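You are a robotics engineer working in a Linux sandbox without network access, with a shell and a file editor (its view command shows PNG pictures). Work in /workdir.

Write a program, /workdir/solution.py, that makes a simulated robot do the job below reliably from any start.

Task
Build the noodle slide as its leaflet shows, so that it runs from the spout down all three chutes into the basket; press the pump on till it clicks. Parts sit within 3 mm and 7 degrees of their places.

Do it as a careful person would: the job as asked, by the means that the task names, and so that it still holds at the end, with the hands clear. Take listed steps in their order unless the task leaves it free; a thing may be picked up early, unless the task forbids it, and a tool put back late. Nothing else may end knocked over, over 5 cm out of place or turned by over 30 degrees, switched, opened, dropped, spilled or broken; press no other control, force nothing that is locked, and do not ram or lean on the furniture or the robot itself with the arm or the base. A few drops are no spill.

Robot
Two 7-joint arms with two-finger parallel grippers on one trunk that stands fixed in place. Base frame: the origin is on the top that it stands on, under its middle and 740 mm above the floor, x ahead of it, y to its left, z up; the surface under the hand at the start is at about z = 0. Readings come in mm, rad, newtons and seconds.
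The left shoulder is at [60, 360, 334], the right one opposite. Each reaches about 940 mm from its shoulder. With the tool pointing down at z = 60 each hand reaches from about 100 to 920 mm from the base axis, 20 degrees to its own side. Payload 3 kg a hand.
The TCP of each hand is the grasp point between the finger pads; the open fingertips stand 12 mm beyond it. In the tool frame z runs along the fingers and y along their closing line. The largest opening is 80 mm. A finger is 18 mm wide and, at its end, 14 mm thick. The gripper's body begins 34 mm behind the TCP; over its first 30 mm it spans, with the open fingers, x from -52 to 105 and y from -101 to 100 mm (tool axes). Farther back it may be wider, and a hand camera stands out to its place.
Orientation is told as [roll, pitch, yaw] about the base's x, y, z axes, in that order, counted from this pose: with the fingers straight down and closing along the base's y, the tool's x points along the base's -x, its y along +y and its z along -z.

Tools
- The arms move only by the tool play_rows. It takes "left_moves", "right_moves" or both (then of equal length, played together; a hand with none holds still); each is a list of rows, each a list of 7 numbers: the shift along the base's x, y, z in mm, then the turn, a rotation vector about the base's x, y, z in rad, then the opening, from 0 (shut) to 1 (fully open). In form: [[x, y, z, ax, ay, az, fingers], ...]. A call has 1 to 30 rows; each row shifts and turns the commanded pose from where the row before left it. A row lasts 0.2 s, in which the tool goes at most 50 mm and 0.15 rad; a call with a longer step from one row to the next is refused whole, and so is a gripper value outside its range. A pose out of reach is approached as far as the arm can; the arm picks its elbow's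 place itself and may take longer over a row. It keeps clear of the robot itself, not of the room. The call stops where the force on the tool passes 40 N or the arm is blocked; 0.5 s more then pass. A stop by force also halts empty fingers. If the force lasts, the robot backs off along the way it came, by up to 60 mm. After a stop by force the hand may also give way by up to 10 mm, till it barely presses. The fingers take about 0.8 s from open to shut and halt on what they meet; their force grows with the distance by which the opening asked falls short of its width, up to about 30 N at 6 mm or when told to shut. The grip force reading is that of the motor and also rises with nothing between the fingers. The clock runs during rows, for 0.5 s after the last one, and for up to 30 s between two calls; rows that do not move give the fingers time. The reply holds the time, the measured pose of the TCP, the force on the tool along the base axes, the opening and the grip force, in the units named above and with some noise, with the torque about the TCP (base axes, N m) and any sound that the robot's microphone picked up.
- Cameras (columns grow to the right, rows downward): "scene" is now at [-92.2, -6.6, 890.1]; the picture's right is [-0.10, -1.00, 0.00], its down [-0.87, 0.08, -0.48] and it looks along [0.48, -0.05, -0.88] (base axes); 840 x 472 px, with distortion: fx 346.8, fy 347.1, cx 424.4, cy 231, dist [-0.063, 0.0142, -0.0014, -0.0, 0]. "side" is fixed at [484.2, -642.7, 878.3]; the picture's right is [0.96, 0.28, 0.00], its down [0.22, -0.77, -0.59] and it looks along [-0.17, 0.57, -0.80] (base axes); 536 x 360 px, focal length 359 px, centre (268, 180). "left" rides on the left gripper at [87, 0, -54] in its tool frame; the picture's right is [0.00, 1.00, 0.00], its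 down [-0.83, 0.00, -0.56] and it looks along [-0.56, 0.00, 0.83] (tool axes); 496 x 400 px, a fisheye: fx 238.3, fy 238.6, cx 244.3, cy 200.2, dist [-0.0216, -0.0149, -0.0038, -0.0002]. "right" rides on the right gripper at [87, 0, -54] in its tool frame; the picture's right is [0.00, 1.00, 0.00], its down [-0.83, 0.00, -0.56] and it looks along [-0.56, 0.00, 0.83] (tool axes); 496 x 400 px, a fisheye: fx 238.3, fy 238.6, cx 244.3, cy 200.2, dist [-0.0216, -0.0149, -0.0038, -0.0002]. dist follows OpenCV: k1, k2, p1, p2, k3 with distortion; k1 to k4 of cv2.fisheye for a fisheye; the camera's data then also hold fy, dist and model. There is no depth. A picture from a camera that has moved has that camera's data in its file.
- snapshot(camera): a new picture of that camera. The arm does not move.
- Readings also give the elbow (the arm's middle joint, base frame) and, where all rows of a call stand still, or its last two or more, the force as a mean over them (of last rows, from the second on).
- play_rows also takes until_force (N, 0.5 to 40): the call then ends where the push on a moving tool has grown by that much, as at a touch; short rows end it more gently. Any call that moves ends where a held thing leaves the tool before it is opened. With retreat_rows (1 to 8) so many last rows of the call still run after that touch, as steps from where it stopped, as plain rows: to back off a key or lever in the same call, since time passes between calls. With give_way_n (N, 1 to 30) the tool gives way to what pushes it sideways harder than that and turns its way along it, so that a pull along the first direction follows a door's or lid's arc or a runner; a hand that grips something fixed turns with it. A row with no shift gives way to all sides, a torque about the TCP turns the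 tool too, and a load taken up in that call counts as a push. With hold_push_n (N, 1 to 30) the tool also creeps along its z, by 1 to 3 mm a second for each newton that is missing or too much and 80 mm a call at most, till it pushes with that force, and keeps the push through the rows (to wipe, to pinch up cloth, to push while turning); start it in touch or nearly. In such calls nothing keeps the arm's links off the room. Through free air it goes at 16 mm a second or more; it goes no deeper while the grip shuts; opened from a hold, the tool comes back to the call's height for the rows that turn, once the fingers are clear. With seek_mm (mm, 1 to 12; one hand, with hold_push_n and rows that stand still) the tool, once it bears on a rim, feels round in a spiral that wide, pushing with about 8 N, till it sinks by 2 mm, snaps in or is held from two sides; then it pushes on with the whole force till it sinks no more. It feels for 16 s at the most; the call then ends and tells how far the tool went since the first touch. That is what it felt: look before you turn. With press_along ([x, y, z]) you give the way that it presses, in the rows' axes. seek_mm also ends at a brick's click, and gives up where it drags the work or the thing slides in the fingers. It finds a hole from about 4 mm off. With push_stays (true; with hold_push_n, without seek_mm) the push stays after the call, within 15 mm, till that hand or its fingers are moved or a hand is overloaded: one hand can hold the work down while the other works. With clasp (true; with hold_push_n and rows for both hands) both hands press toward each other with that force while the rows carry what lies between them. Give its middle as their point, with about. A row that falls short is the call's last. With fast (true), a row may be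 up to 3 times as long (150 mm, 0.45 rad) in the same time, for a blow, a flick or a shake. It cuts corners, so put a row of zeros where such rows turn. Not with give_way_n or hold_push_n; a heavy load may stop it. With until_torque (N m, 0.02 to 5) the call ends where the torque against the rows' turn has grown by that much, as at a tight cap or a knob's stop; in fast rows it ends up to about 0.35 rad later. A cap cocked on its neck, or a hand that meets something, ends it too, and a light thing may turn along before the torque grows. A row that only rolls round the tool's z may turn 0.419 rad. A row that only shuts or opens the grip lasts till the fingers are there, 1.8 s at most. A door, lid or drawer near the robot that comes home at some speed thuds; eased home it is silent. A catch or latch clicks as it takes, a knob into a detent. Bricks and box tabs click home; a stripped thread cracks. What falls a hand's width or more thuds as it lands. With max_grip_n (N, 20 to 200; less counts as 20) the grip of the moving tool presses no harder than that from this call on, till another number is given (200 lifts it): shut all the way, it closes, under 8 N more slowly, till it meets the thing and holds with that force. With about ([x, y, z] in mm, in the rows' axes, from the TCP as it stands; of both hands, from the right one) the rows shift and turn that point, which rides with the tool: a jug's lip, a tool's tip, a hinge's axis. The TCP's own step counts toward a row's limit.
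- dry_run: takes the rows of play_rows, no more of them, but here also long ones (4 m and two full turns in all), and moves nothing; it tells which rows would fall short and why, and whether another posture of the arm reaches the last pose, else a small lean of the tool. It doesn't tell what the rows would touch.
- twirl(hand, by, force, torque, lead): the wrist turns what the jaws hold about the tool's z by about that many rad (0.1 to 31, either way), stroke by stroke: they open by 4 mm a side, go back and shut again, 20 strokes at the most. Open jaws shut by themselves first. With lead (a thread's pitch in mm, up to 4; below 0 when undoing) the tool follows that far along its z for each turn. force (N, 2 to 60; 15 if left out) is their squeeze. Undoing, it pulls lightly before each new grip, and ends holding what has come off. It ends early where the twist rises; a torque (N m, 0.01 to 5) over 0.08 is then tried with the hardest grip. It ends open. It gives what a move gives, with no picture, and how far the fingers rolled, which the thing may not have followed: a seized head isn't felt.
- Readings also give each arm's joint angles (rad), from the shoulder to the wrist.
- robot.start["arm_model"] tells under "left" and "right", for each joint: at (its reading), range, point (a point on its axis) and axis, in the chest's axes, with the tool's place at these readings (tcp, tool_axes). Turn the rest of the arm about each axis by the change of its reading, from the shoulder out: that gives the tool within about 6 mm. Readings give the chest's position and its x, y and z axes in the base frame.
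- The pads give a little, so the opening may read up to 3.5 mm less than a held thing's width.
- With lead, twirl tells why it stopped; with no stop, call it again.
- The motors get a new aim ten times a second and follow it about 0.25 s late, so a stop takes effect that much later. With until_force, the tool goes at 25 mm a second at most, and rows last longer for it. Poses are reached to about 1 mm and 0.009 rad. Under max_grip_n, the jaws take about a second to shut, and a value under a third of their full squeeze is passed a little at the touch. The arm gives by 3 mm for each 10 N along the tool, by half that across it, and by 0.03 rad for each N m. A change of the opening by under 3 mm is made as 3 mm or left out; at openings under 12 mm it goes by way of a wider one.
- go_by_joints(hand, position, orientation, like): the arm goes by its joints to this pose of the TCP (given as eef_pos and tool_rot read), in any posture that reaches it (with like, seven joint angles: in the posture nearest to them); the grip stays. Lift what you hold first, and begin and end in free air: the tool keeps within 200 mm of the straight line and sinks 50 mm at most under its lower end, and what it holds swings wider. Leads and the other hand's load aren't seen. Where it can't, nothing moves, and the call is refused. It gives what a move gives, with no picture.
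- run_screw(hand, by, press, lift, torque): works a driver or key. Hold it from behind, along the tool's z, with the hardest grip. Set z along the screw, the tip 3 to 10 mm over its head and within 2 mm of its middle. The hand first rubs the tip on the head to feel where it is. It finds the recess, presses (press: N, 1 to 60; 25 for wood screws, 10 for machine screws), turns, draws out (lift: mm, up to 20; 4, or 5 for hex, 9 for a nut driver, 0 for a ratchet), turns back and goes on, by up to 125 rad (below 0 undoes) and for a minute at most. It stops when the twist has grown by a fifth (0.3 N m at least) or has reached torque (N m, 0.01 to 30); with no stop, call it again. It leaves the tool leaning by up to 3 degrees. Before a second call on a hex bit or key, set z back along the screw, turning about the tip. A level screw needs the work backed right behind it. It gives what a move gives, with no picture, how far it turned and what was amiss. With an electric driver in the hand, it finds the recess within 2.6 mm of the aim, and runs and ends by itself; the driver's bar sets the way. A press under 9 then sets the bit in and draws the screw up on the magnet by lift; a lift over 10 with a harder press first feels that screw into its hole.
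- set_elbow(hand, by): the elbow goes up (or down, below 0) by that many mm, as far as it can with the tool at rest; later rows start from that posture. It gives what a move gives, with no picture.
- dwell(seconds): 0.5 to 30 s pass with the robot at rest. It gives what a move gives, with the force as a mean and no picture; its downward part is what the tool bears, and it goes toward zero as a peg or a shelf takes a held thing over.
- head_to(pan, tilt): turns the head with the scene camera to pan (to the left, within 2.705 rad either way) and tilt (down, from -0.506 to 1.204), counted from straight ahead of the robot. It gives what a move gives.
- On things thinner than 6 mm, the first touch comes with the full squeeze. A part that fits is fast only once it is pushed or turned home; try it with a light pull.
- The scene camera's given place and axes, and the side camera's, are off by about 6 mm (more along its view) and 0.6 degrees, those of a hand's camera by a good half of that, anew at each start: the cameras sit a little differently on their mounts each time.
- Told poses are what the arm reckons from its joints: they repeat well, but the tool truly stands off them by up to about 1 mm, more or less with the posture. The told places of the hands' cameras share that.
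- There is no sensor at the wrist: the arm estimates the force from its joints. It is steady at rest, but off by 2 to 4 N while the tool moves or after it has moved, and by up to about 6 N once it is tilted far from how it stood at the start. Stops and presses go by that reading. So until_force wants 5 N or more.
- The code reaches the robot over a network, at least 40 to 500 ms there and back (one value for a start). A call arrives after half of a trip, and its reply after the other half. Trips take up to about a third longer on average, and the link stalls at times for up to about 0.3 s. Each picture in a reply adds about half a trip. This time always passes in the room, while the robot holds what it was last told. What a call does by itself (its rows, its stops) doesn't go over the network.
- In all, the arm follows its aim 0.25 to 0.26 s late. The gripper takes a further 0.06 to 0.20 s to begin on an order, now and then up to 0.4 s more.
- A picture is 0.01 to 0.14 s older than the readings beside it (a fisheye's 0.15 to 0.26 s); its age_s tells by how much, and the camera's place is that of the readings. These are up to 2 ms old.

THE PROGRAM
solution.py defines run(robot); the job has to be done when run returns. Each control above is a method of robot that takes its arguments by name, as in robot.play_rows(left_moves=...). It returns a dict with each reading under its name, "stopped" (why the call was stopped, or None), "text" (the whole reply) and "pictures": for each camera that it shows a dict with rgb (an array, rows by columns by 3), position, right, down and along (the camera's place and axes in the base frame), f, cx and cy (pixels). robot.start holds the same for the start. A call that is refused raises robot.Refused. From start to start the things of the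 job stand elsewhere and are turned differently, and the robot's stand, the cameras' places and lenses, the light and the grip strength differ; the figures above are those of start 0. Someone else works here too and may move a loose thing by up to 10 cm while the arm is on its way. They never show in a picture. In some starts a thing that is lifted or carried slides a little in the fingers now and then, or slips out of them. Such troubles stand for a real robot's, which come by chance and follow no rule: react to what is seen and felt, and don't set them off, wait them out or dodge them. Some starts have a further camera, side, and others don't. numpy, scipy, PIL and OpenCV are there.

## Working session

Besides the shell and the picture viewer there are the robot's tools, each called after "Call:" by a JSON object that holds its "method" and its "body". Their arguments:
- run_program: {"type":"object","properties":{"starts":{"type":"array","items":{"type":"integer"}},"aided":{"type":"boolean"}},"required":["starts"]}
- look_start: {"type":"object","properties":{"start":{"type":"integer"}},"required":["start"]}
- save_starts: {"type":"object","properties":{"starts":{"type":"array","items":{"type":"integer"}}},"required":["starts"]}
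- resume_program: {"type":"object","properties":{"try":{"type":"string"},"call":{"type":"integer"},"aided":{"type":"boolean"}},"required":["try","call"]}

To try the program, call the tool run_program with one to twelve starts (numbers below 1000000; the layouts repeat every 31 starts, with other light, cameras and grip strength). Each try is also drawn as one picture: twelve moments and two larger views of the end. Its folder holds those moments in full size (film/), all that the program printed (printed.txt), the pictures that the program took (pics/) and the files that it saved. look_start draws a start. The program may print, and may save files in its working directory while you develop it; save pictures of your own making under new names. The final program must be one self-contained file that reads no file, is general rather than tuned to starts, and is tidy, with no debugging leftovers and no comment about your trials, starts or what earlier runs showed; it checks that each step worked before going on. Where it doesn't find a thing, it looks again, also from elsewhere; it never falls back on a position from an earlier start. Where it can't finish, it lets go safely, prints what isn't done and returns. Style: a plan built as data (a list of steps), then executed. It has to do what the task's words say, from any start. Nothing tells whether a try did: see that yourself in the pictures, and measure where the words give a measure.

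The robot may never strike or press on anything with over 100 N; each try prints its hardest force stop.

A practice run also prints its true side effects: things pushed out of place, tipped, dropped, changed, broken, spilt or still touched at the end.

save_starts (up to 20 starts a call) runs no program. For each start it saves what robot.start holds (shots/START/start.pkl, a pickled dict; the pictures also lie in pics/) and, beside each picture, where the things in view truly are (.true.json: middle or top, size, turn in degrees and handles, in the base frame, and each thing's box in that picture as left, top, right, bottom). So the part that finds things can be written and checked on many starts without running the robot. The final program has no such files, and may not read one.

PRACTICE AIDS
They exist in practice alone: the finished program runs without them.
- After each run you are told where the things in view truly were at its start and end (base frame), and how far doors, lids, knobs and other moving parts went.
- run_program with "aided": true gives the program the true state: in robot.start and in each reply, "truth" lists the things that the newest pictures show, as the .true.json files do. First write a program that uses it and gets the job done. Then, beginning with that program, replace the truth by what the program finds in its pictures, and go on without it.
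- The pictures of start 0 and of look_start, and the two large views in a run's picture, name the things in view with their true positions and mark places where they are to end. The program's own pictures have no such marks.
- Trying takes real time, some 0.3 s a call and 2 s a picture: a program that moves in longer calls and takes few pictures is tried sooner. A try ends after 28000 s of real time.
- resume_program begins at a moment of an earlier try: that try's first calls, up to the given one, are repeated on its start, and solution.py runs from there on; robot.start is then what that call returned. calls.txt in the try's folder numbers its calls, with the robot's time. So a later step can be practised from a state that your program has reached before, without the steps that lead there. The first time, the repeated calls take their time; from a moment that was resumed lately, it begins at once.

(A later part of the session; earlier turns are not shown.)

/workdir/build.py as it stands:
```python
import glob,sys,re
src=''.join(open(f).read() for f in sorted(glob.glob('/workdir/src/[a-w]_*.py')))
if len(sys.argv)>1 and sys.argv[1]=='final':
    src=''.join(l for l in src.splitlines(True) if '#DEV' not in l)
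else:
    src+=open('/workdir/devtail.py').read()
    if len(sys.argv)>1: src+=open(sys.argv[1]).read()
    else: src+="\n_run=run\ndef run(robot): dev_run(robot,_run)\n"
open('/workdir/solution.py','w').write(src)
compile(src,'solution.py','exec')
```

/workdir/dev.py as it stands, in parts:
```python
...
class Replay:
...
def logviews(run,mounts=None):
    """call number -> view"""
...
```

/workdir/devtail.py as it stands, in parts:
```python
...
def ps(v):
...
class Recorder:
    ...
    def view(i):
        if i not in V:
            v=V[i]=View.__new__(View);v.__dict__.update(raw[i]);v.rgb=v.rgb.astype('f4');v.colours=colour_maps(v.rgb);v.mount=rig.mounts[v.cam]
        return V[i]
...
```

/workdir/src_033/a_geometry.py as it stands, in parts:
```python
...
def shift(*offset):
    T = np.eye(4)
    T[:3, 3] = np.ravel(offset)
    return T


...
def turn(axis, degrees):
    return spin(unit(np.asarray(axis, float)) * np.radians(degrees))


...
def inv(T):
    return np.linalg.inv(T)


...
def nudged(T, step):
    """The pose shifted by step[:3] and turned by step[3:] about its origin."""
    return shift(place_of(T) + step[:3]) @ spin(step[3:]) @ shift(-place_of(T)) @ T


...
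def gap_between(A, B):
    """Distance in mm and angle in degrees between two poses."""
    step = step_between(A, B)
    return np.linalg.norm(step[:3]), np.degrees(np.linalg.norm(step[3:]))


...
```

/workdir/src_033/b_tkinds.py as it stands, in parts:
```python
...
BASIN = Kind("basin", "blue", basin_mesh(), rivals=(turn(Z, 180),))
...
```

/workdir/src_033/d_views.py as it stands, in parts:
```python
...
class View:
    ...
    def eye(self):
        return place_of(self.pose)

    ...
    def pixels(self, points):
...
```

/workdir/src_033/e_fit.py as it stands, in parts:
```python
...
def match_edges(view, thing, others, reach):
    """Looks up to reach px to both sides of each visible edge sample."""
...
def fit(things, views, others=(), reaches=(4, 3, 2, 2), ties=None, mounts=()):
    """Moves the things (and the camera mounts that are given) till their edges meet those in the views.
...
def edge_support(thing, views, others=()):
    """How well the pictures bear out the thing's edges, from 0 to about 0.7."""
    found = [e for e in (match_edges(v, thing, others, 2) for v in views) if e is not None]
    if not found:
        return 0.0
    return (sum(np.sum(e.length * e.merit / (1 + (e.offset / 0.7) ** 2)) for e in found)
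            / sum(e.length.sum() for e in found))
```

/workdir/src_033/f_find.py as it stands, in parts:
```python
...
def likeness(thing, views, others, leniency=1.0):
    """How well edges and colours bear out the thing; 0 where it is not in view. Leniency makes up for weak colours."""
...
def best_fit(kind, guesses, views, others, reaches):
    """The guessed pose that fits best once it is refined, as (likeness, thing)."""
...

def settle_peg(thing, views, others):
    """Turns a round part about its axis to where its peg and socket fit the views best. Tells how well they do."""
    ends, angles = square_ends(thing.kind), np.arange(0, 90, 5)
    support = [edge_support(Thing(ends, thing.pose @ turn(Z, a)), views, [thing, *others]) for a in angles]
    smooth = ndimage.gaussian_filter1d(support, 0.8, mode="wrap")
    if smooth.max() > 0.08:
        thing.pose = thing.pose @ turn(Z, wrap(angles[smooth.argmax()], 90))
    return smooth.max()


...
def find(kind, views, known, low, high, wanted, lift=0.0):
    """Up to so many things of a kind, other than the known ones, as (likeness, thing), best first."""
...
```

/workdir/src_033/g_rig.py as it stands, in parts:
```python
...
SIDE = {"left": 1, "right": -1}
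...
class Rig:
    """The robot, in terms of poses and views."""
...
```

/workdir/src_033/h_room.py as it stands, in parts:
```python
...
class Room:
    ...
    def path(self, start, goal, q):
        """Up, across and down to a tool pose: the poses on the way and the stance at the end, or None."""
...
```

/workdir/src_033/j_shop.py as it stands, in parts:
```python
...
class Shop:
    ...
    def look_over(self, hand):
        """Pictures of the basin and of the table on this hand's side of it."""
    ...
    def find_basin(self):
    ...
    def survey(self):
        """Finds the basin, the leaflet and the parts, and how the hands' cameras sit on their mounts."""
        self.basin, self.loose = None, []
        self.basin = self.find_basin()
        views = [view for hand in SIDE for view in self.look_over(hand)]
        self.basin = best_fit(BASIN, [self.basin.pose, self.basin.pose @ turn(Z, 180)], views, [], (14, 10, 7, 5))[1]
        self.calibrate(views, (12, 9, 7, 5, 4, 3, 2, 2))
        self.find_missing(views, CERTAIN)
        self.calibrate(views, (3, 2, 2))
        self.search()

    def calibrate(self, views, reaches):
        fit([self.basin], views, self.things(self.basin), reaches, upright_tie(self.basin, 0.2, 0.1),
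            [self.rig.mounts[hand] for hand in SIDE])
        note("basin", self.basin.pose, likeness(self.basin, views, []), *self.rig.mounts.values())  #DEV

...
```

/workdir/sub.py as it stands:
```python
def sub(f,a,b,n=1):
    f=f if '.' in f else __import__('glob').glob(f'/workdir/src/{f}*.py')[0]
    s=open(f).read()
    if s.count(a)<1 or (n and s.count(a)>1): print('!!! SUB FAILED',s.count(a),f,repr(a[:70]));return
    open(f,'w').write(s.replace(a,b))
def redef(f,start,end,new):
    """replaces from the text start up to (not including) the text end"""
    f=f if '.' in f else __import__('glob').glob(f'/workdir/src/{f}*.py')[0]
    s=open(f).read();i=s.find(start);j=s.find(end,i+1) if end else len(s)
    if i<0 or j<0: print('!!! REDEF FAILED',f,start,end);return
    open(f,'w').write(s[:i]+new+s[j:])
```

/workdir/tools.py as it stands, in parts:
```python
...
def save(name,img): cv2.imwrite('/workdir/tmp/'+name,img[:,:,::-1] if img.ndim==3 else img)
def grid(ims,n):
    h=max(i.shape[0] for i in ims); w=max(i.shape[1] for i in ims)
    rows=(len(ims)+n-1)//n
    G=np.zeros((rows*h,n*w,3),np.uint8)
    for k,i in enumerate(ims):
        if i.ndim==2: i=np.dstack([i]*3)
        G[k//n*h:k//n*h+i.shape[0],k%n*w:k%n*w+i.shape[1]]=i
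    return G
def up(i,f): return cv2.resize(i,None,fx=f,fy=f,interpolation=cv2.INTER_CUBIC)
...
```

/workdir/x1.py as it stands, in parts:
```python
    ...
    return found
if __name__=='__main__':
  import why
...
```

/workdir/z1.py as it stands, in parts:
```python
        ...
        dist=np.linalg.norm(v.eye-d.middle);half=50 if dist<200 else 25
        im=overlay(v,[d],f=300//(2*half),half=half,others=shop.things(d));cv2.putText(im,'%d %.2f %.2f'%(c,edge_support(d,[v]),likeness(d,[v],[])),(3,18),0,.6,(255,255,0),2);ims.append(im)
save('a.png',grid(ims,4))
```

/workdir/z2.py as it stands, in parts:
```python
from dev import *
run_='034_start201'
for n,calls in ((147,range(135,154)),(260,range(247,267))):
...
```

```bash
cd /workdir && export OMP_NUM_THREADS=1 OPENBLAS_NUM_THREADS=1 && cat > z3.py <<'E'
from dev import *
def survey_views(run_):
    R=Replay(run_);shop=Shop(Rig(R));shop.basin=shop.find_basin()
    views=[v for h in SIDE for v in shop.look_over(h)];REC[0]=None
    for v in views: v.cam=[c for c,m in shop.rig.mounts.items() if m is v.mount][0]
    return shop,views
if __name__=='__main__':
    shop,views=survey_views('034_start201');M=shop.rig.mounts
    def show(tag):
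        print(tag,ps(shop.basin.pose),*(ps(M[h])+' %.2f %.2f'%(edge_support(shop.basin,[v for v in views if v.cam==h]),np.mean([edge_support(p,[v]) for v in views if v.cam==h for p in v.pads])) for h in SIDE))
    print([v.cam for v in views]);show('scene')
    shop.basin = best_fit(BASIN, [shop.basin.pose, shop.basin.pose @ turn(Z, 180)], views, [], (14, 10, 7, 5))[1];show('fit')
    for r in (12, 9, 7, 5, 4, 3, 2, 2):
        t=time.time();shop.calibrate(views,(r,));show(str(r))
    print(time.time()-t)
    ims=[]
    for v in [v for v in views if v.cam=='left'][:3]:
        im=up(v.rgb.astype('u1'),1.3)
        for th in (shop.basin,*v.pads):
            e=match_edges(v,th,[],2)
            if e is not None:
                for p in (v.pixels(e.points)+.5)*1.3-.5: cv2.circle(im,tuple(int(round(a)) for a in p),0,(255,255,0),-1)
        ims.append(im[::-1,::-1][60:,80:-80].copy())
    save('a.png',grid(ims,3))
E
python z3.py
```

```text
['left', 'left', 'left', 'left', 'left', 'left', 'left', 'right', 'right', 'right', 'right', 'right', 'right', 'right']
scene (369.1 -31.9 -0.0 y-3.3 t0.0) <0.0 0.0 0.0|0.0 0.0 0.0> 0.14 0.08 <0.0 0.0 0.0|0.0 0.0 0.0> 0.11 0.19
fit (376.6 -31.4 0.1 y-3.6 t0.0) <0.0 0.0 0.0|0.0 0.0 0.0> 0.12 0.08 <0.0 0.0 0.0|0.0 0.0 0.0> 0.22 0.19
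12 (376.8 -32.6 1.9 y-3.8 t0.1) <-1.3 4.6 4.0|0.7 0.3 -0.1> 0.14 0.08 <-0.7 -3.1 0.3|-0.6 -0.3 0.1> 0.27 0.49
9 (377.0 -32.7 1.7 y-3.8 t0.1) <-2.0 6.4 6.0|1.0 0.6 0.0> 0.16 0.10 <-0.6 -3.2 0.5|-0.6 -0.3 0.1> 0.28 0.48
7 (377.0 -32.6 1.4 y-3.8 t0.1) <-2.7 7.5 7.6|1.2 0.7 0.0> 0.17 0.11 <-0.6 -3.2 0.4|-0.6 -0.3 0.1> 0.28 0.48
5 (377.1 -32.5 1.0 y-3.7 t0.0) <-3.1 8.2 8.6|1.3 0.8 0.0> 0.18 0.10 <-0.6 -3.1 0.4|-0.6 -0.3 0.1> 0.28 0.49
4 (377.1 -32.5 0.8 y-3.7 t0.0) <-3.4 8.6 9.4|1.4 0.8 -0.0> 0.19 0.10 <-0.6 -3.1 0.4|-0.5 -0.3 0.1> 0.28 0.49
3 (377.2 -32.5 0.6 y-3.7 t0.0) <-3.4 8.9 9.9|1.4 0.8 0.0> 0.20 0.10 <-0.6 -3.0 0.4|-0.5 -0.3 0.1> 0.28 0.49
2 (377.3 -32.4 0.4 y-3.7 t0.0) <-3.5 8.8 10.2|1.3 0.8 0.0> 0.20 0.10 <-0.6 -3.0 0.4|-0.5 -0.3 0.1> 0.29 0.49
2 (377.4 -32.2 0.4 y-3.7 t0.0) <-3.5 8.8 10.4|1.3 0.8 0.1> 0.20 0.10 <-0.6 -3.0 0.4|-0.5 -0.3 0.1> 0.29 0.49
0.19405198097229004
```

View /workdir/tmp/a.png

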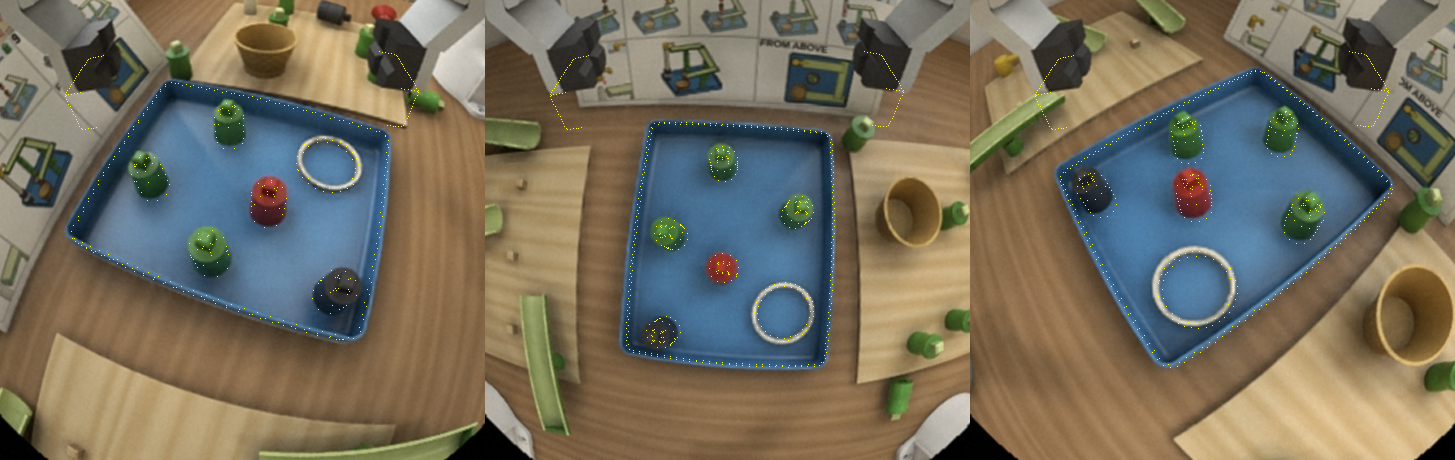

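```bash
cd /workdir && export OMP_NUM_THREADS=1 OPENBLAS_NUM_THREADS=1 && grep -n "class View" -A42 src/d_views.py | grep -n -i "mount\|told" ; cat > z4.py <<'E'
from sub import *
sub('j_shop','''        views = [view for hand in SIDE for view in self.look_over(hand)]
        self.basin = best_fit''','''        views = [view for hand in SIDE for view in self.look_over(hand)]
        for hand in SIDE:
            find_mount(self.rig.mounts[hand], views)
        self.basin = best_fit''')
sub('f_find','''def settle_peg(''','''def find_mount(mount, views):
    """Sets a hand camera's mount about right by the finger pads that it shows, which may be far from where it should."""
    own, tried = [view for view in views if view.mount is mount][::2], []
    for offset in itertools.product((0, -6, 6), (0, -6, 6), (0, -10, 10)):
        mount[:] = shift(offset)
        fit([], own, (), (12, 8, 5, 3, 2), mounts=[mount])
        tried.append((sum(edge_support(pad, [view]) for view in own for pad in view.pads), mount.copy()))
    mount[:] = max(tried, key=lambda entry: entry[0])[1]


def settle_peg(''')
E
python z4.py; cat > z5.py <<'E'
from z3 import *
import os
rng=np.random.default_rng(int(sys.argv[1]))
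def calib(shop,views,b0,new=True):
    M=shop.rig.mounts
    for h in SIDE:
        M[h][:]=np.eye(4)
        if new: find_mount(M[h],views)
    shop.basin=best_fit(BASIN,[b0,b0@turn(Z,180)],views,[],(14,10,7,5))[1]
    shop.calibrate(views,(12,9,7,5,4,3,2,2));shop.calibrate(views,(3,2,2))
    return {h:M[h].copy() for h in SIDE},[np.mean([edge_support(p,[v]) for v in views if v.cam==h for p in v.pads]) for h in SIDE],likeness(shop.basin,views,[])
runs=[os.path.basename(os.path.dirname(f)) for f in sorted(glob.glob('runs/03*/log.pkl'))][::-1][int(sys.argv[1])::2]
for r in runs:
    try: shop,views=survey_views(r)
    except SystemExit as e: print(r,e);continue
    b0=shop.basin.pose;t=time.time();ref,pads,lk=calib(shop,views,b0);t=time.time()-t
    told=[v.told.copy() for v in views];errs=[]
    for k in range(3):
        P={h:ref[h]@inv(nudged(np.eye(4),np.clip(rng.normal(size=6),-2.2,2.2)*[4.5,4.5,9,.008,.008,.008])) for h in SIDE}
        for v,T in zip(views,told): v.told=T@P[v.cam]
        M,p2,l2=calib(shop,views,b0)
        errs.append('%.1f/%.2f'%tuple(np.max([gap_between(P[h]@M[h],ref[h]) for h in SIDE],axis=0)))
    print(r[:3],r[9:],'%.0fs'%t,'pads %.2f %.2f basin %.2f'%(*pads,lk),*errs,*([ps(ref[h]) for h in SIDE] if '201' in r else []),flush=True)
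E
timeout 570 python z5.py 0 > tmp/z5a.txt 2>&1 & timeout 570 python z5.py 1 > tmp/z5b.txt 2>&1; wait; cat tmp/z5a.txt tmp/z5b.txt | cut -c1-170
```

```text
4:34-    def __init__(self, picture, told, mount, hands, balls, pads):
6:36-        self.told, self.mount = told, mount
17:47-        return self.told @ self.mount
034 201 4s pads 0.54 0.50 basin 0.30 0.0/0.02 0.1/0.03 0.0/0.02 <-1.8 -3.3 17.9|-0.1 0.3 -0.1> <-0.9 -2.8 0.2|-0.4 -0.2 0.0>
032 166 4s pads 0.56 0.51 basin 0.36 0.0/0.01 0.0/0.01 0.0/0.02
032 159 4s pads 0.57 0.63 basin 0.37 0.0/0.02 0.0/0.01 0.0/0.01
032 156 4s pads 0.49 0.55 basin 0.36 0.0/0.01 0.0/0.01 0.0/0.02
032 153 4s pads 0.55 0.47 basin 0.32 0.0/0.01 0.0/0.01 0.1/0.03
031 151 3s pads 0.60 0.63 basin 0.40 0.0/0.01 0.0/0.01 0.0/0.02
031 149 3s pads 0.54 0.55 basin 0.33 0.0/0.02 0.0/0.02 0.0/0.01
031 147 4s pads 0.59 0.55 basin 0.38 0.0/0.01 0.0/0.02 0.0/0.01
031 145 3s pads 0.58 0.58 basin 0.38 0.0/0.02 0.0/0.01 0.0/0.01
030 143 3s pads 0.59 0.64 basin 0.34 0.0/0.01 0.0/0.02 0.0/0.01
030 141 4s pads 0.56 0.52 basin 0.32 0.0/0.01 0.0/0.01 0.0/0.01
030 139 3s pads 0.53 0.57 basin 0.37 0.0/0.01 0.1/0.03 0.1/0.03
030 137 4s pads 0.58 0.55 basin 0.37 0.0/0.02 0.0/0.01 0.0/0.01
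032 181 4s pads 0.59 0.56 basin 0.36 0.0/0.00 0.0/0.01 0.0/0.01
032 160 4s pads 0.57 0.56 basin 0.40 0.0/0.01 0.0/0.01 0.0/0.01
032 157 4s pads 0.46 0.55 basin 0.35 0.0/0.02 0.0/0.02 0.0/0.01
032 154 4s pads 0.58 0.64 basin 0.39 0.0/0.01 0.0/0.02 0.0/0.01
031 152 4s pads 0.50 0.54 basin 0.35 0.1/0.03 0.0/0.02 0.0/0.01
031 150 3s pads 0.58 0.55 basin 0.38 0.0/0.02 0.1/0.02 0.0/0.01
031 148 4s pads 0.57 0.48 basin 0.34 0.0/0.01 0.0/0.02 0.0/0.01
031 146 4s pads 0.52 0.56 basin 0.34 0.0/0.01 0.0/0.01 0.0/0.02
030 144 3s pads 0.56 0.59 basin 0.36 0.0/0.02 0.0/0.02 0.0/0.01
030 142 4s pads 0.49 0.57 basin 0.32 0.0/0.02 0.1/0.02 0.0/0.02
030 140 4s pads 0.59 0.57 basin 0.40 0.0/0.01 0.0/0.02 0.0/0.01
030 138 3s pads 0.52 0.44 basin 0.34 0.0/0.01 0.0/0.01 0.0/0.01
```

```bash
cd /workdir && export OMP_NUM_THREADS=1 OPENBLAS_NUM_THREADS=1 && cat > z6.py <<'E'
from z3 import *
import os
rng=np.random.default_rng(int(sys.argv[1]))
runs=[os.path.basename(os.path.dirname(f)) for f in sorted(glob.glob('runs/03*/log.pkl'))][::-1][int(sys.argv[1])::2]
for r in runs:
    shop,views=survey_views(r);M=shop.rig.mounts
    scene=[v for v in logviews(r).values() if v.cam=='scene'][-1]
    for h in SIDE: find_mount(M[h],views)
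    b0=shop.basin.pose
    shop.basin=best_fit(BASIN,[b0,b0@turn(Z,180)],views,[],(14,10,7,5))[1];shop.calibrate(views,(12,9,7,5,4,3,2,2));ref=shop.basin.pose
    M0={h:M[h].copy() for h in SIDE}
    out=['%.0f|'%gap_between(b0,ref)[0]];T=scene.told.copy()
    for k in range(4):
        scene.told=T@nudged(np.eye(4),np.array([*rng.normal(size=2)*10,(30,-30)[k%2],*rng.normal(size=3)*.015]))
        f=find(BASIN,[scene],[],(200,-300),(520,450),1)
        if not f: out.append('NONE');continue
        b=f[0][1].pose
        for h in SIDE: M[h][:]=M0[h]
        shop.basin=best_fit(BASIN,[b,b@turn(Z,180)],views,[],(14,10,7,5))[1];shop.calibrate(views,(12,9,7,5,4,3,2,2))
        out.append('%.2f:%.0f>%.0f'%(f[0][0],gap_between(b,ref)[0],sum(gap_between(shop.basin.pose,ref))))
    print(r[9:],*out,flush=True)
E
timeout 570 python z6.py 0 > tmp/z5a.txt 2>&1 & timeout 570 python z6.py 1 > tmp/z5b.txt 2>&1; wait; cat tmp/z5a.txt tmp/z5b.txt | cut -c1-170
```

```text
201 7| 0.26:8>0 0.28:5>0 0.20:37>21 0.31:12>0
166 10| 0.22:30>0 0.34:11>0 0.27:8>0 0.29:26>0
159 15| 0.21:14>0 0.24:32>3 0.21:25>0 0.26:9>0
156 5| 0.41:41>28 0.27:10>0 0.32:6>0 0.23:22>0
153 11| 0.26:18>0 0.21:25>0 0.22:18>0 0.30:10>0
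151 2| 0.22:17>0 0.28:50>43 0.23:4>0 0.34:8>0
149 7| 0.22:5>0 0.24:25>0 0.24:17>0 0.26:21>0
147 11| 0.37:20>0 0.20:35>0 0.30:6>0 0.24:32>0
145 6| 0.23:3>0 0.40:33>19 0.26:24>0 0.25:47>37
143 9| 0.32:29>0 0.22:42>239 0.36:43>31 0.26:19>0
141 7| 0.19:19>0 0.38:33>0 0.19:37>0 0.38:20>0
139 9| 0.31:8>0 0.35:21>0 0.37:33>220 0.33:59>61
137 8| 0.30:21>0 NONE 0.30:27>0 0.23:18>0
181 12| 0.19:15>0 0.31:9>0 0.18:24>0 0.36:20>0
160 8| 0.37:27>0 0.26:25>0 0.27:43>220 0.34:21>0
157 6| 0.31:19>0 0.33:15>0 0.39:22>0 0.31:29>0
154 8| 0.19:26>0 0.39:27>0 0.20:26>0 0.37:29>0
152 1| 0.22:27>0 0.25:13>0 0.23:9>0 0.24:47>40
150 5| 0.24:11>0 0.29:31>0 0.25:6>0 0.20:26>0
148 16| 0.25:23>0 0.22:51>220 0.29:3>0 0.28:18>0
146 5| 0.22:22>0 0.23:9>0 0.23:10>0 0.25:15>0
144 9| 0.20:10>0 0.32:28>0 0.20:6>0 0.32:25>0
142 4| 0.19:58>220 0.30:43>39 0.28:41>22 0.38:18>0
140 7| 0.23:37>26 0.25:51>234 0.26:10>0 0.31:13>0
138 6| 0.27:10>0 0.23:38>28 0.28:27>0 0.22:35>0
```

```bash
cd /workdir && export OMP_NUM_THREADS=1 OPENBLAS_NUM_THREADS=1 && cat > z4.py <<'E'
from sub import *
sub('j_shop','''        self.basin = best_fit(BASIN, [self.basin.pose, self.basin.pose @ turn(Z, 180)], views, [], (14, 10, 7, 5))[1]
''','''        guesses = [shift(x, y, 0) @ self.basin.pose @ turn(Z, yaw)
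                   for x, y, yaw in itertools.product((0, -30, 30), (0, -30, 30), (0, 180))]
        self.basin = best_fit(BASIN, guesses, views, [], (14, 10, 7, 5))[1]
''')
sub('f_find','''    """Sets a hand camera's mount about right by the finger pads that it shows, which may be far from where it should."""''','''    """Sets a hand camera's mount about right, from where its pictures show the finger pads."""''')
sub('f_find','(0, -10, 10)):\n        mount','(0, -8, 8, -16, 16)):\n        mount')
E
python z4.py; sed -i 's/best_fit(BASIN,\[b,b@turn(Z,180)\]/best_fit(BASIN,[shift(x,y,0)@b@turn(Z,a) for x in (0,-30,30) for y in (0,-30,30) for a in (0,180)]/' z6.py
timeout 570 python z6.py 0 > tmp/z5a.txt 2>&1 & timeout 570 python z6.py 1 > tmp/z5b.txt 2>&1; wait; cat tmp/z5a.txt tmp/z5b.txt | wc -l;  cat tmp/z5a.txt tmp/z5b.txt | grep -E ">[1-9]|NONE"
```

```text
25
137 8| 0.30:21>0 NONE 0.30:27>0 0.23:18>0
```

```bash
cd /workdir && python build.py && awk 'length>120' tmp/final.py | wc -l
```

```text
0
```

Call:
{"method": "run_program", "body": {"starts": [201,208,209,210,211,212,213,214]}}

```text
start 201: the program ran to its end; ended at 970 s after 446 calls; force stops 0; side effects: none; picture: runs/035_start201/film.png
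truly, at the start (base frame, mm): noodle slide basin middle [376.0, -31.0, 25.0], turned -4.0 degrees; bamboo joint middle [165.0, -240.0, 15.0], turned 86.0 degrees; bamboo chute middle [213.0, 186.0, 32.0], turned 10.0 degrees; bamboo joint middle [404.0, -431.0, 36.0], turned -30.0 degrees; bamboo joint middle [241.0, -263.0, 36.0], turned 99.0 degrees; bamboo chute middle [369.0, 364.0, 32.0], turned -76.0 degrees; bamboo joint middle [398.0, -316.0, 36.0], turned 107.0 degrees; bamboo joint middle [503.0, -186.0, 36.0], turned 50.0 degrees; bamboo joint middle [260.0, -327.0, 36.0], turned -147.0 degrees; bamboo chute middle [522.0, 330.0, 24.0], turned -99.0 degrees; noodle basket middle [400.0, -234.0, 33.0], turned -91.0 degrees; spring onion dish middle [214.0, -480.0, 19.0], turned 63.0 degrees; riser pipe middle [465.0, -405.0, 85.0], turned -90.0 degrees; water spout middle [257.0, 406.0, 26.0], turned -27.0 degrees; water pump middle [313.0, -420.0, 28.0], turned 145.0 degrees; noodle slide leaflet middle [650.0, -24.0, 133.0], turned -93.0 degrees
truly, at the end (base frame, mm): noodle slide basin middle [376.0, -31.0, 25.0], turned -4.0 degrees; bamboo joint middle [384.0, 39.0, 148.0], turned -3.0 degrees; bamboo chute middle [411.0, -103.0, 102.0], turned 176.0 degrees; bamboo joint middle [384.0, 39.0, 106.0], turned -93.0 degrees; bamboo joint middle [468.0, -19.0, 64.0], turned 176.0 degrees; bamboo chute middle [383.0, 39.0, 186.0], turned -2.0 degrees; bamboo joint middle [467.0, -19.0, 106.0], turned 176.0 degrees; bamboo joint middle [410.0, -103.0, 64.0], turned 86.0 degrees; bamboo joint middle [384.0, 39.0, 64.0], turned -3.0 degrees; bamboo chute middle [467.0, -18.0, 144.0], turned -94.0 degrees; noodle basket middle [297.0, -87.0, 29.0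], turned 29.0 degrees; spring onion dish middle [347.0, -21.0, 53.0], turned -5.0 degrees; riser pipe middle [273.0, 46.0, 158.0], turned -94.0 degrees; water spout middle [291.0, 45.0, 239.0], turned -4.0 degrees; water pump middle [273.0, 46.0, 66.0], turned 88.0 degrees
fit dish (red post): the dish has slipped out of the fingers
fit pump (black post): the pump is not where it was
The slide is built.
calls 446 pics 103 cpu 162 clock [970.2]

start 208: the program ran to its end; ended at 3188 s after 1207 calls; force stops 0; side effects: none; picture: runs/035_start208/film.png
truly, at the start (base frame, mm): noodle slide basin middle [343.0, -7.0, 25.0], turned -89.0 degrees; bamboo joint middle [157.0, -263.0, 15.0], turned 93.0 degrees; bamboo chute middle [238.0, 255.0, 32.0], turned -134.0 degrees; bamboo joint middle [376.0, -489.0, 15.0], turned 176.0 degrees; bamboo joint middle [247.0, -412.0, 36.0], turned 87.0 degrees; bamboo chute middle [366.0, 266.0, 32.0], turned -92.0 degrees; bamboo joint middle [494.0, -241.0, 36.0], turned 157.0 degrees; bamboo joint middle [243.0, -187.0, 36.0], turned -11.0 degrees; bamboo joint middle [288.0, -323.0, 36.0], turned -65.0 degrees; bamboo chute middle [539.0, 266.0, 25.0], turned -178.0 degrees; noodle basket middle [394.0, -217.0, 33.0], turned -115.0 degrees; spring onion dish middle [458.0, -320.0, 25.0], turned 156.0 degrees; riser pipe middle [465.0, -405.0, 85.0], turned -90.0 degrees; water spout middle [513.0, 412.0, 26.0], turned 30.0 degrees; water pump middle [398.0, -397.0, 28.0], turned -172.0 degrees; noodle slide leaflet middle [648.0, -19.0, 133.0], turned -87.0 degrees
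truly, at the end (base frame, mm): noodle slide basin middle [343.0, -6.0, 25.0], turned -89.0 degrees; bamboo joint middle [413.0, -8.0, 148.0], turned -178.0 degrees; bamboo chute middle [363.0, -97.0, 144.0], turned -179.0 degrees; bamboo joint middle [413.0, -8.0, 106.0], turned -89.0 degrees; bamboo joint middle [412.0, -8.0, 64.0], turned -179.0 degrees; bamboo chute middle [273.0, -46.0, 102.0], turned 91.0 degrees; bamboo joint middle [362.0, -96.0, 64.0], turned -179.0 degrees; bamboo joint middle [273.0, -45.0, 64.0], turned 1.0 degrees; bamboo joint middle [362.0, -97.0, 106.0], turned -89.0 degrees; bamboo chute middle [413.0, -8.0, 186.0], turned -88.0 degrees; noodle basket middle [280.0, 69.0, 29.0], turned -93.0 degrees; spring onion dish middle [350.0, 24.0, 53.0], turned -180.0 degrees; riser pipe middle [450.0, -717.0, 12.0], turned -111.0 degrees; water spout middle [513.0, 412.0, 26.0], turned 30.0 degrees; water pump middle [411.0, 102.0, 66.0], turned -179.0 degrees
fit pump (black post): the pump is not where it was
fit pump (black post): the right hand ended 205 mm and 155 degrees short (stopped in row 27 (right hand): the held thing left the tool; the commanded pose is now the measured one)
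fit joint (second green post): the joint is not in its place
fit chute (third green post): the left hand ended 253 mm and 73 degrees short (stopped in row 6 (left hand): the held thing left the tool; the commanded pose is now the measured one)
fit riser (black post): the right hand ended 523 mm and 93 degrees short (stopped in row 6 (right hand): the held thing left the tool; the commanded pose is now the measured one)
fit riser (black post): no riser is to be got at
fit riser (black post): no riser is to be got at
fit riser (black post): no riser is to be got at
fit riser (black post): the riser is not where it was
fit riser (black post): no riser is to be got at
fit riser (black post): no riser is to be got at
fit riser (black post): no riser is to be got at
fit riser (black post): no riser is to be got at
fit riser (black post): no riser is to be got at
fit riser (black post): no riser is to be got at
fit riser (black post): no riser is to be got at
fit riser (black post): the left hand ended 56 mm and 0 degrees short (None)
fit riser (black post): the left hand ended 57 mm and 0 degrees short (None)
fit riser (black post): the left hand ended 55 mm and 0 degrees short (None)
fit riser (black post): the left hand ended 55 mm and 0 degrees short (None)
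fit riser (black post): the left hand ended 53 mm and 0 degrees short (None)
fit riser (black post): the left hand ended 56 mm and 0 degrees short (None)
fit riser (black post): the left hand ended 58 mm and 0 degrees short (None)
Not done: fit riser (black post), fit spout (black post), inspect
calls 1207 pics 310 cpu 764 clock [3187.6]

start 209: the program ran to its end; ended at 1144 s after 460 calls; force stops 0; side effects: none; picture: runs/035_start209/film.png
truly, at the start (base frame, mm): noodle slide basin middle [343.0, 194.0, 25.0], turned -91.0 degrees; bamboo joint middle [166.0, -56.0, 15.0], turned -90.0 degrees; bamboo chute middle [160.0, 489.0, 20.0], turned 134.0 degrees; bamboo joint middle [151.0, -208.0, 15.0], turned 88.0 degrees; bamboo joint middle [230.0, -158.0, 36.0], turned 81.0 degrees; bamboo chute middle [344.0, 530.0, 32.0], turned -114.0 degrees; bamboo joint middle [386.0, -218.0, 36.0], turned 139.0 degrees; bamboo joint middle [481.0, -156.0, 36.0], turned 127.0 degrees; bamboo joint middle [546.0, -252.0, 15.0], turned -91.0 degrees; bamboo chute middle [395.0, 388.0, 32.0], turned 1.0 degrees; noodle basket middle [465.0, -31.0, 33.0], turned -2.0 degrees; spring onion dish middle [349.0, -109.0, 25.0], turned 54.0 degrees; riser pipe middle [464.0, -224.0, 85.0], turned -94.0 degrees; water spout middle [477.0, 590.0, 26.0], turned 177.0 degrees; water pump middle [302.0, -255.0, 28.0], turned -59.0 degrees; noodle slide leaflet middle [650.0, 175.0, 133.0], turned -87.0 degrees
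truly, at the end (base frame, mm): noodle slide basin middle [343.0, 194.0, 25.0], turned -91.0 degrees; bamboo joint middle [413.0, 191.0, 64.0], turned 179.0 degrees; bamboo chute middle [413.0, 192.0, 186.0], turned -92.0 degrees; bamboo joint middle [413.0, 191.0, 106.0], turned 178.0 degrees; bamboo joint middle [272.0, 158.0, 64.0], turned 89.0 degrees; bamboo chute middle [360.0, 103.0, 144.0], turned 179.0 degrees; bamboo joint middle [359.0, 103.0, 106.0], turned 179.0 degrees; bamboo joint middle [359.0, 104.0, 64.0], turned 89.0 degrees; bamboo joint middle [413.0, 191.0, 148.0], turned -92.0 degrees; bamboo chute middle [273.0, 157.0, 102.0], turned 89.0 degrees; noodle basket middle [283.0, 271.0, 29.0], turned 70.0 degrees; spring onion dish middle [352.0, 224.0, 53.0], turned 89.0 degrees; riser pipe middle [415.0, 301.0, 158.0], turned -2.0 degrees; water spout middle [414.0, 283.0, 239.0], turned -92.0 degrees; water pump middle [415.0, 301.0, 66.0], turned -1.0 degrees
fit pump (black post): the pump is not where it was
The slide is built.
calls 460 pics 107 cpu 150 clock [1143.4]

start 210: the program ran to its end; ended at 1340 s after 534 calls; force stops 0; side effects: none; picture: runs/035_start210/film.png
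truly, at the start (base frame, mm): noodle slide basin middle [345.0, 200.0, 25.0], turned -92.0 degrees; bamboo joint middle [159.0, -134.0, 15.0], turned 90.0 degrees; bamboo chute middle [226.0, 450.0, 32.0], turned 30.0 degrees; bamboo joint middle [161.0, -276.0, 15.0], turned 127.0 degrees; bamboo joint middle [449.0, -132.0, 36.0], turned 140.0 degrees; bamboo chute middle [232.0, 611.0, 32.0], turned -152.0 degrees; bamboo joint middle [165.0, -181.0, 15.0], turned -95.0 degrees; bamboo joint middle [383.0, 41.0, 28.0], turned 5.0 degrees; bamboo joint middle [547.0, -236.0, 15.0], turned -91.0 degrees; bamboo chute middle [466.0, 530.0, 32.0], turned 5.0 degrees; noodle basket middle [455.0, -35.0, 33.0], turned -90.0 degrees; spring onion dish middle [308.0, -182.0, 25.0], turned 102.0 degrees; riser pipe middle [465.0, -205.0, 85.0], turned -90.0 degrees; water spout middle [450.0, 419.0, 26.0], turned -54.0 degrees; water pump middle [416.0, -236.0, 28.0], turned -125.0 degrees; noodle slide leaflet middle [638.0, 255.0, 133.0], turned -84.0 degrees
truly, at the end (base frame, mm): noodle slide basin middle [345.0, 200.0, 25.0], turned -92.0 degrees; bamboo joint middle [415.0, 196.0, 148.0], turned -90.0 degrees; bamboo chute middle [415.0, 196.0, 186.0], turned -91.0 degrees; bamboo joint middle [415.0, 196.0, 64.0], turned 88.0 degrees; bamboo joint middle [274.0, 165.0, 64.0], turned 178.0 degrees; bamboo chute middle [361.0, 110.0, 144.0], turned 178.0 degrees; bamboo joint middle [415.0, 196.0, 106.0], turned 0.0 degrees; bamboo joint middle [360.0, 109.0, 64.0], turned -92.0 degrees; bamboo joint middle [361.0, 110.0, 106.0], turned -92.0 degrees; bamboo chute middle [274.0, 164.0, 102.0], turned 88.0 degrees; noodle basket middle [285.0, 277.0, 29.0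], turned -17.0 degrees; spring onion dish middle [354.0, 230.0, 53.0], turned 88.0 degrees; riser pipe middle [419.0, 306.0, 158.0], turned -2.0 degrees; water spout middle [418.0, 288.0, 239.0], turned -92.0 degrees; water pump middle [418.0, 306.0, 66.0], turned -2.0 degrees
fit pump (black post): the pump is not where it was
fit joint (second green post): the joint is not where it was
fit joint (third green post): the joint has slipped out of the fingers
fit joint (third green post): the joint is not where it was
The slide is built.
calls 534 pics 120 cpu 180 clock [1339.6]

start 211: the program ran to its end; ended at 1012 s after 450 calls; force stops 0; side effects: none; picture: runs/035_start211/film.png
truly, at the start (base frame, mm): noodle slide basin middle [321.0, 135.0, 25.0], turned -12.0 degrees; bamboo joint middle [303.0, -124.0, 36.0], turned 73.0 degrees; bamboo chute middle [220.0, 481.0, 32.0], turned -114.0 degrees; bamboo joint middle [171.0, 5.0, 15.0], turned -96.0 degrees; bamboo joint middle [323.0, -187.0, 36.0], turned 55.0 degrees; bamboo chute middle [396.0, 382.0, 32.0], turned -22.0 degrees; bamboo joint middle [333.0, -295.0, 36.0], turned -153.0 degrees; bamboo joint middle [246.0, -163.0, 36.0], turned 10.0 degrees; bamboo joint middle [555.0, -198.0, 15.0], turned -90.0 degrees; bamboo chute middle [479.0, 566.0, 32.0], turned -84.0 degrees; noodle basket middle [466.0, -75.0, 33.0], turned 171.0 degrees; spring onion dish middle [370.0, -72.0, 25.0], turned 87.0 degrees; riser pipe middle [465.0, -255.0, 85.0], turned -90.0 degrees; water spout middle [391.0, 543.0, 27.0], turned -32.0 degrees; water pump middle [396.0, -193.0, 28.0], turned -92.0 degrees; noodle slide leaflet middle [655.0, 147.0, 133.0], turned -92.0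 degrees
truly, at the end (base frame, mm): noodle slide basin middle [321.0, 135.0, 25.0], turned -12.0 degrees; bamboo joint middle [343.0, 59.0, 64.0], turned 77.0 degrees; bamboo chute middle [413.0, 134.0, 144.0], turned -102.0 degrees; bamboo joint middle [338.0, 203.0, 148.0], turned -102.0 degrees; bamboo joint middle [413.0, 133.0, 106.0], turned 78.0 degrees; bamboo chute middle [343.0, 59.0, 102.0], turned 167.0 degrees; bamboo joint middle [338.0, 203.0, 64.0], turned -102.0 degrees; bamboo joint middle [413.0, 133.0, 64.0], turned -12.0 degrees; bamboo joint middle [338.0, 203.0, 106.0], turned 168.0 degrees; bamboo chute middle [338.0, 203.0, 186.0], turned -12.0 degrees; noodle basket middle [234.0, 91.0, 29.0], turned -117.0 degrees; spring onion dish middle [293.0, 149.0, 53.0], turned 169.0 degrees; riser pipe middle [230.0, 226.0, 158.0], turned -13.0 degrees; water spout middle [247.0, 222.0, 239.0], turned -13.0 degrees; water pump middle [230.0, 226.0, 66.0], turned -13.0 degrees
fit pump (black post): the pump is not where it was
The slide is built.
calls 450 pics 103 cpu 134 clock [1011.5]

start 212: the program ran to its end; ended at 944 s after 419 calls; force stops 0; side effects: none; picture: runs/035_start212/film.png
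truly, at the start (base frame, mm): noodle slide basin middle [291.0, 150.0, 25.0], turned -91.0 degrees; bamboo joint middle [171.0, -186.0, 36.0], turned -139.0 degrees; bamboo chute middle [140.0, 484.0, 29.0], turned 6.0 degrees; bamboo joint middle [202.0, -287.0, 36.0], turned 164.0 degrees; bamboo joint middle [271.0, -274.0, 36.0], turned -17.0 degrees; bamboo chute middle [311.0, 425.0, 32.0], turned -88.0 degrees; bamboo joint middle [152.0, -243.0, 36.0], turned -18.0 degrees; bamboo joint middle [187.0, -33.0, 36.0], turned 65.0 degrees; bamboo joint middle [323.0, -283.0, 36.0], turned -8.0 degrees; bamboo chute middle [444.0, 434.0, 32.0], turned -87.0 degrees; noodle basket middle [430.0, -92.0, 33.0], turned 171.0 degrees; spring onion dish middle [331.0, -102.0, 25.0], turned 123.0 degrees; riser pipe middle [415.0, -255.0, 85.0], turned -90.0 degrees; water spout middle [308.0, 571.0, 26.0], turned 148.0 degrees; water pump middle [411.0, -192.0, 28.0], turned 97.0 degrees; noodle slide leaflet middle [604.0, 164.0, 133.0], turned -87.0 degrees
truly, at the end (base frame, mm): noodle slide basin middle [291.0, 150.0, 25.0], turned -91.0 degrees; bamboo joint middle [308.0, 60.0, 64.0], turned -91.0 degrees; bamboo chute middle [362.0, 148.0, 186.0], turned -92.0 degrees; bamboo joint middle [362.0, 147.0, 148.0], turned 89.0 degrees; bamboo joint middle [361.0, 147.0, 64.0], turned 89.0 degrees; bamboo chute middle [221.0, 113.0, 102.0], turned 89.0 degrees; bamboo joint middle [308.0, 60.0, 106.0], turned -91.0 degrees; bamboo joint middle [221.0, 114.0, 64.0], turned 89.0 degrees; bamboo joint middle [362.0, 147.0, 106.0], turned -91.0 degrees; bamboo chute middle [309.0, 60.0, 144.0], turned 179.0 degrees; noodle basket middle [231.0, 227.0, 29.0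], turned 131.0 degrees; spring onion dish middle [300.0, 180.0, 53.0], turned 89.0 degrees; riser pipe middle [363.0, 257.0, 158.0], turned -93.0 degrees; water spout middle [362.0, 239.0, 239.0], turned -94.0 degrees; water pump middle [363.0, 257.0, 66.0], turned -2.0 degrees
fit pump (black post): the pump is not where it was
fit joint (second green post): the joint is not where it was
The slide is built.
calls 419 pics 100 cpu 170 clock [943.6]

start 213: the program ran to its end; ended at 867 s after 390 calls; force stops 0; side effects: none; picture: runs/035_start213/film.png
truly, at the start (base frame, mm): noodle slide basin middle [349.0, 105.0, 25.0], turned -91.0 degrees; bamboo joint middle [372.0, -57.0, 27.0], turned 12.0 degrees; bamboo chute middle [227.0, 475.0, 32.0], turned -89.0 degrees; bamboo joint middle [491.0, -212.0, 36.0], turned 20.0 degrees; bamboo joint middle [334.0, -234.0, 36.0], turned -2.0 degrees; bamboo chute middle [353.0, 390.0, 32.0], turned -89.0 degrees; bamboo joint middle [347.0, -133.0, 36.0], turned 163.0 degrees; bamboo joint middle [267.0, -214.0, 36.0], turned 108.0 degrees; bamboo joint middle [232.0, -332.0, 36.0], turned -62.0 degrees; bamboo chute middle [453.0, 391.0, 32.0], turned -89.0 degrees; noodle basket middle [322.0, -337.0, 33.0], turned -82.0 degrees; spring onion dish middle [495.0, -132.0, 25.0], turned -98.0 degrees; riser pipe middle [465.0, -305.0, 85.0], turned -90.0 degrees; water spout middle [499.0, 532.0, 26.0], turned 48.0 degrees; water pump middle [531.0, -294.0, 20.0], turned -78.0 degrees; noodle slide leaflet middle [635.0, 126.0, 133.0], turned -90.0 degrees
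truly, at the end (base frame, mm): noodle slide basin middle [349.0, 105.0, 25.0], turned -91.0 degrees; bamboo joint middle [420.0, 101.0, 148.0], turned -1.0 degrees; bamboo chute middle [420.0, 102.0, 186.0], turned -90.0 degrees; bamboo joint middle [419.0, 101.0, 64.0], turned -1.0 degrees; bamboo joint middle [365.0, 15.0, 106.0], turned -1.0 degrees; bamboo chute middle [278.0, 68.0, 102.0], turned 89.0 degrees; bamboo joint middle [279.0, 69.0, 64.0], turned 179.0 degrees; bamboo joint middle [365.0, 15.0, 64.0], turned 179.0 degrees; bamboo joint middle [420.0, 101.0, 106.0], turned 0.0 degrees; bamboo chute middle [366.0, 15.0, 144.0], turned 179.0 degrees; noodle basket middle [288.0, 182.0, 29.0], turned -39.0 degrees; spring onion dish middle [358.0, 135.0, 53.0], turned -91.0 degrees; riser pipe middle [421.0, 211.0, 158.0], turned -90.0 degrees; water spout middle [421.0, 194.0, 239.0], turned -90.0 degrees; water pump middle [421.0, 211.0, 66.0], turned -1.0 degrees
fit joint (third green post): the left hand ended 330 mm and 21 degrees short (stopped in row 3 (left hand): the held thing left the tool; the commanded pose is now the measured one)
The slide is built.
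calls 390 pics 91 cpu 113 clock [866.7]

start 214: the program ran to its end; ended at 928 s after 417 calls; force stops 0; side effects: none; picture: runs/035_start214/film.png
truly, at the start (base frame, mm): noodle slide basin middle [373.0, 175.0, 25.0], turned -91.0 degrees; bamboo joint middle [207.0, -85.0, 36.0], turned -154.0 degrees; bamboo chute middle [194.0, 575.0, 32.0], turned -106.0 degrees; bamboo joint middle [210.0, -238.0, 36.0], turned 58.0 degrees; bamboo joint middle [162.0, -178.0, 15.0], turned -84.0 degrees; bamboo chute middle [322.0, 424.0, 32.0], turned -92.0 degrees; bamboo joint middle [371.0, -6.0, 36.0], turned -34.0 degrees; bamboo joint middle [274.0, -213.0, 36.0], turned 96.0 degrees; bamboo joint middle [272.0, -143.0, 36.0], turned -157.0 degrees; bamboo chute middle [466.0, 486.0, 32.0], turned -26.0 degrees; noodle basket middle [509.0, -81.0, 33.0], turned 175.0 degrees; spring onion dish middle [258.0, -16.0, 25.0], turned 100.0 degrees; riser pipe middle [465.0, -205.0, 85.0], turned -90.0 degrees; water spout middle [298.0, 629.0, 26.0], turned 107.0 degrees; water pump middle [408.0, -225.0, 28.0], turned -69.0 degrees; noodle slide leaflet middle [660.0, 191.0, 133.0], turned -89.0 degrees
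truly, at the end (base frame, mm): noodle slide basin middle [373.0, 175.0, 25.0], turned -91.0 degrees; bamboo joint middle [389.0, 84.0, 64.0], turned 179.0 degrees; bamboo chute middle [443.0, 172.0, 186.0], turned -92.0 degrees; bamboo joint middle [442.0, 171.0, 106.0], turned 89.0 degrees; bamboo joint middle [443.0, 171.0, 148.0], turned -92.0 degrees; bamboo chute middle [302.0, 138.0, 102.0], turned 89.0 degrees; bamboo joint middle [302.0, 139.0, 64.0], turned -1.0 degrees; bamboo joint middle [443.0, 171.0, 64.0], turned 179.0 degrees; bamboo joint middle [389.0, 84.0, 106.0], turned 179.0 degrees; bamboo chute middle [389.0, 84.0, 144.0], turned 179.0 degrees; noodle basket middle [311.0, 252.0, 29.0], turned -146.0 degrees; spring onion dish middle [381.0, 205.0, 53.0], turned 90.0 degrees; riser pipe middle [444.0, 282.0, 158.0], turned -1.0 degrees; water spout middle [444.0, 264.0, 239.0], turned -91.0 degrees; water pump middle [445.0, 282.0, 66.0], turned -1.0 degrees
fit pump (black post): the pump is not where it was
fit joint (first green post): the joint is not where it was
The slide is built.
calls 417 pics 98 cpu 147 clock [927.9]
```

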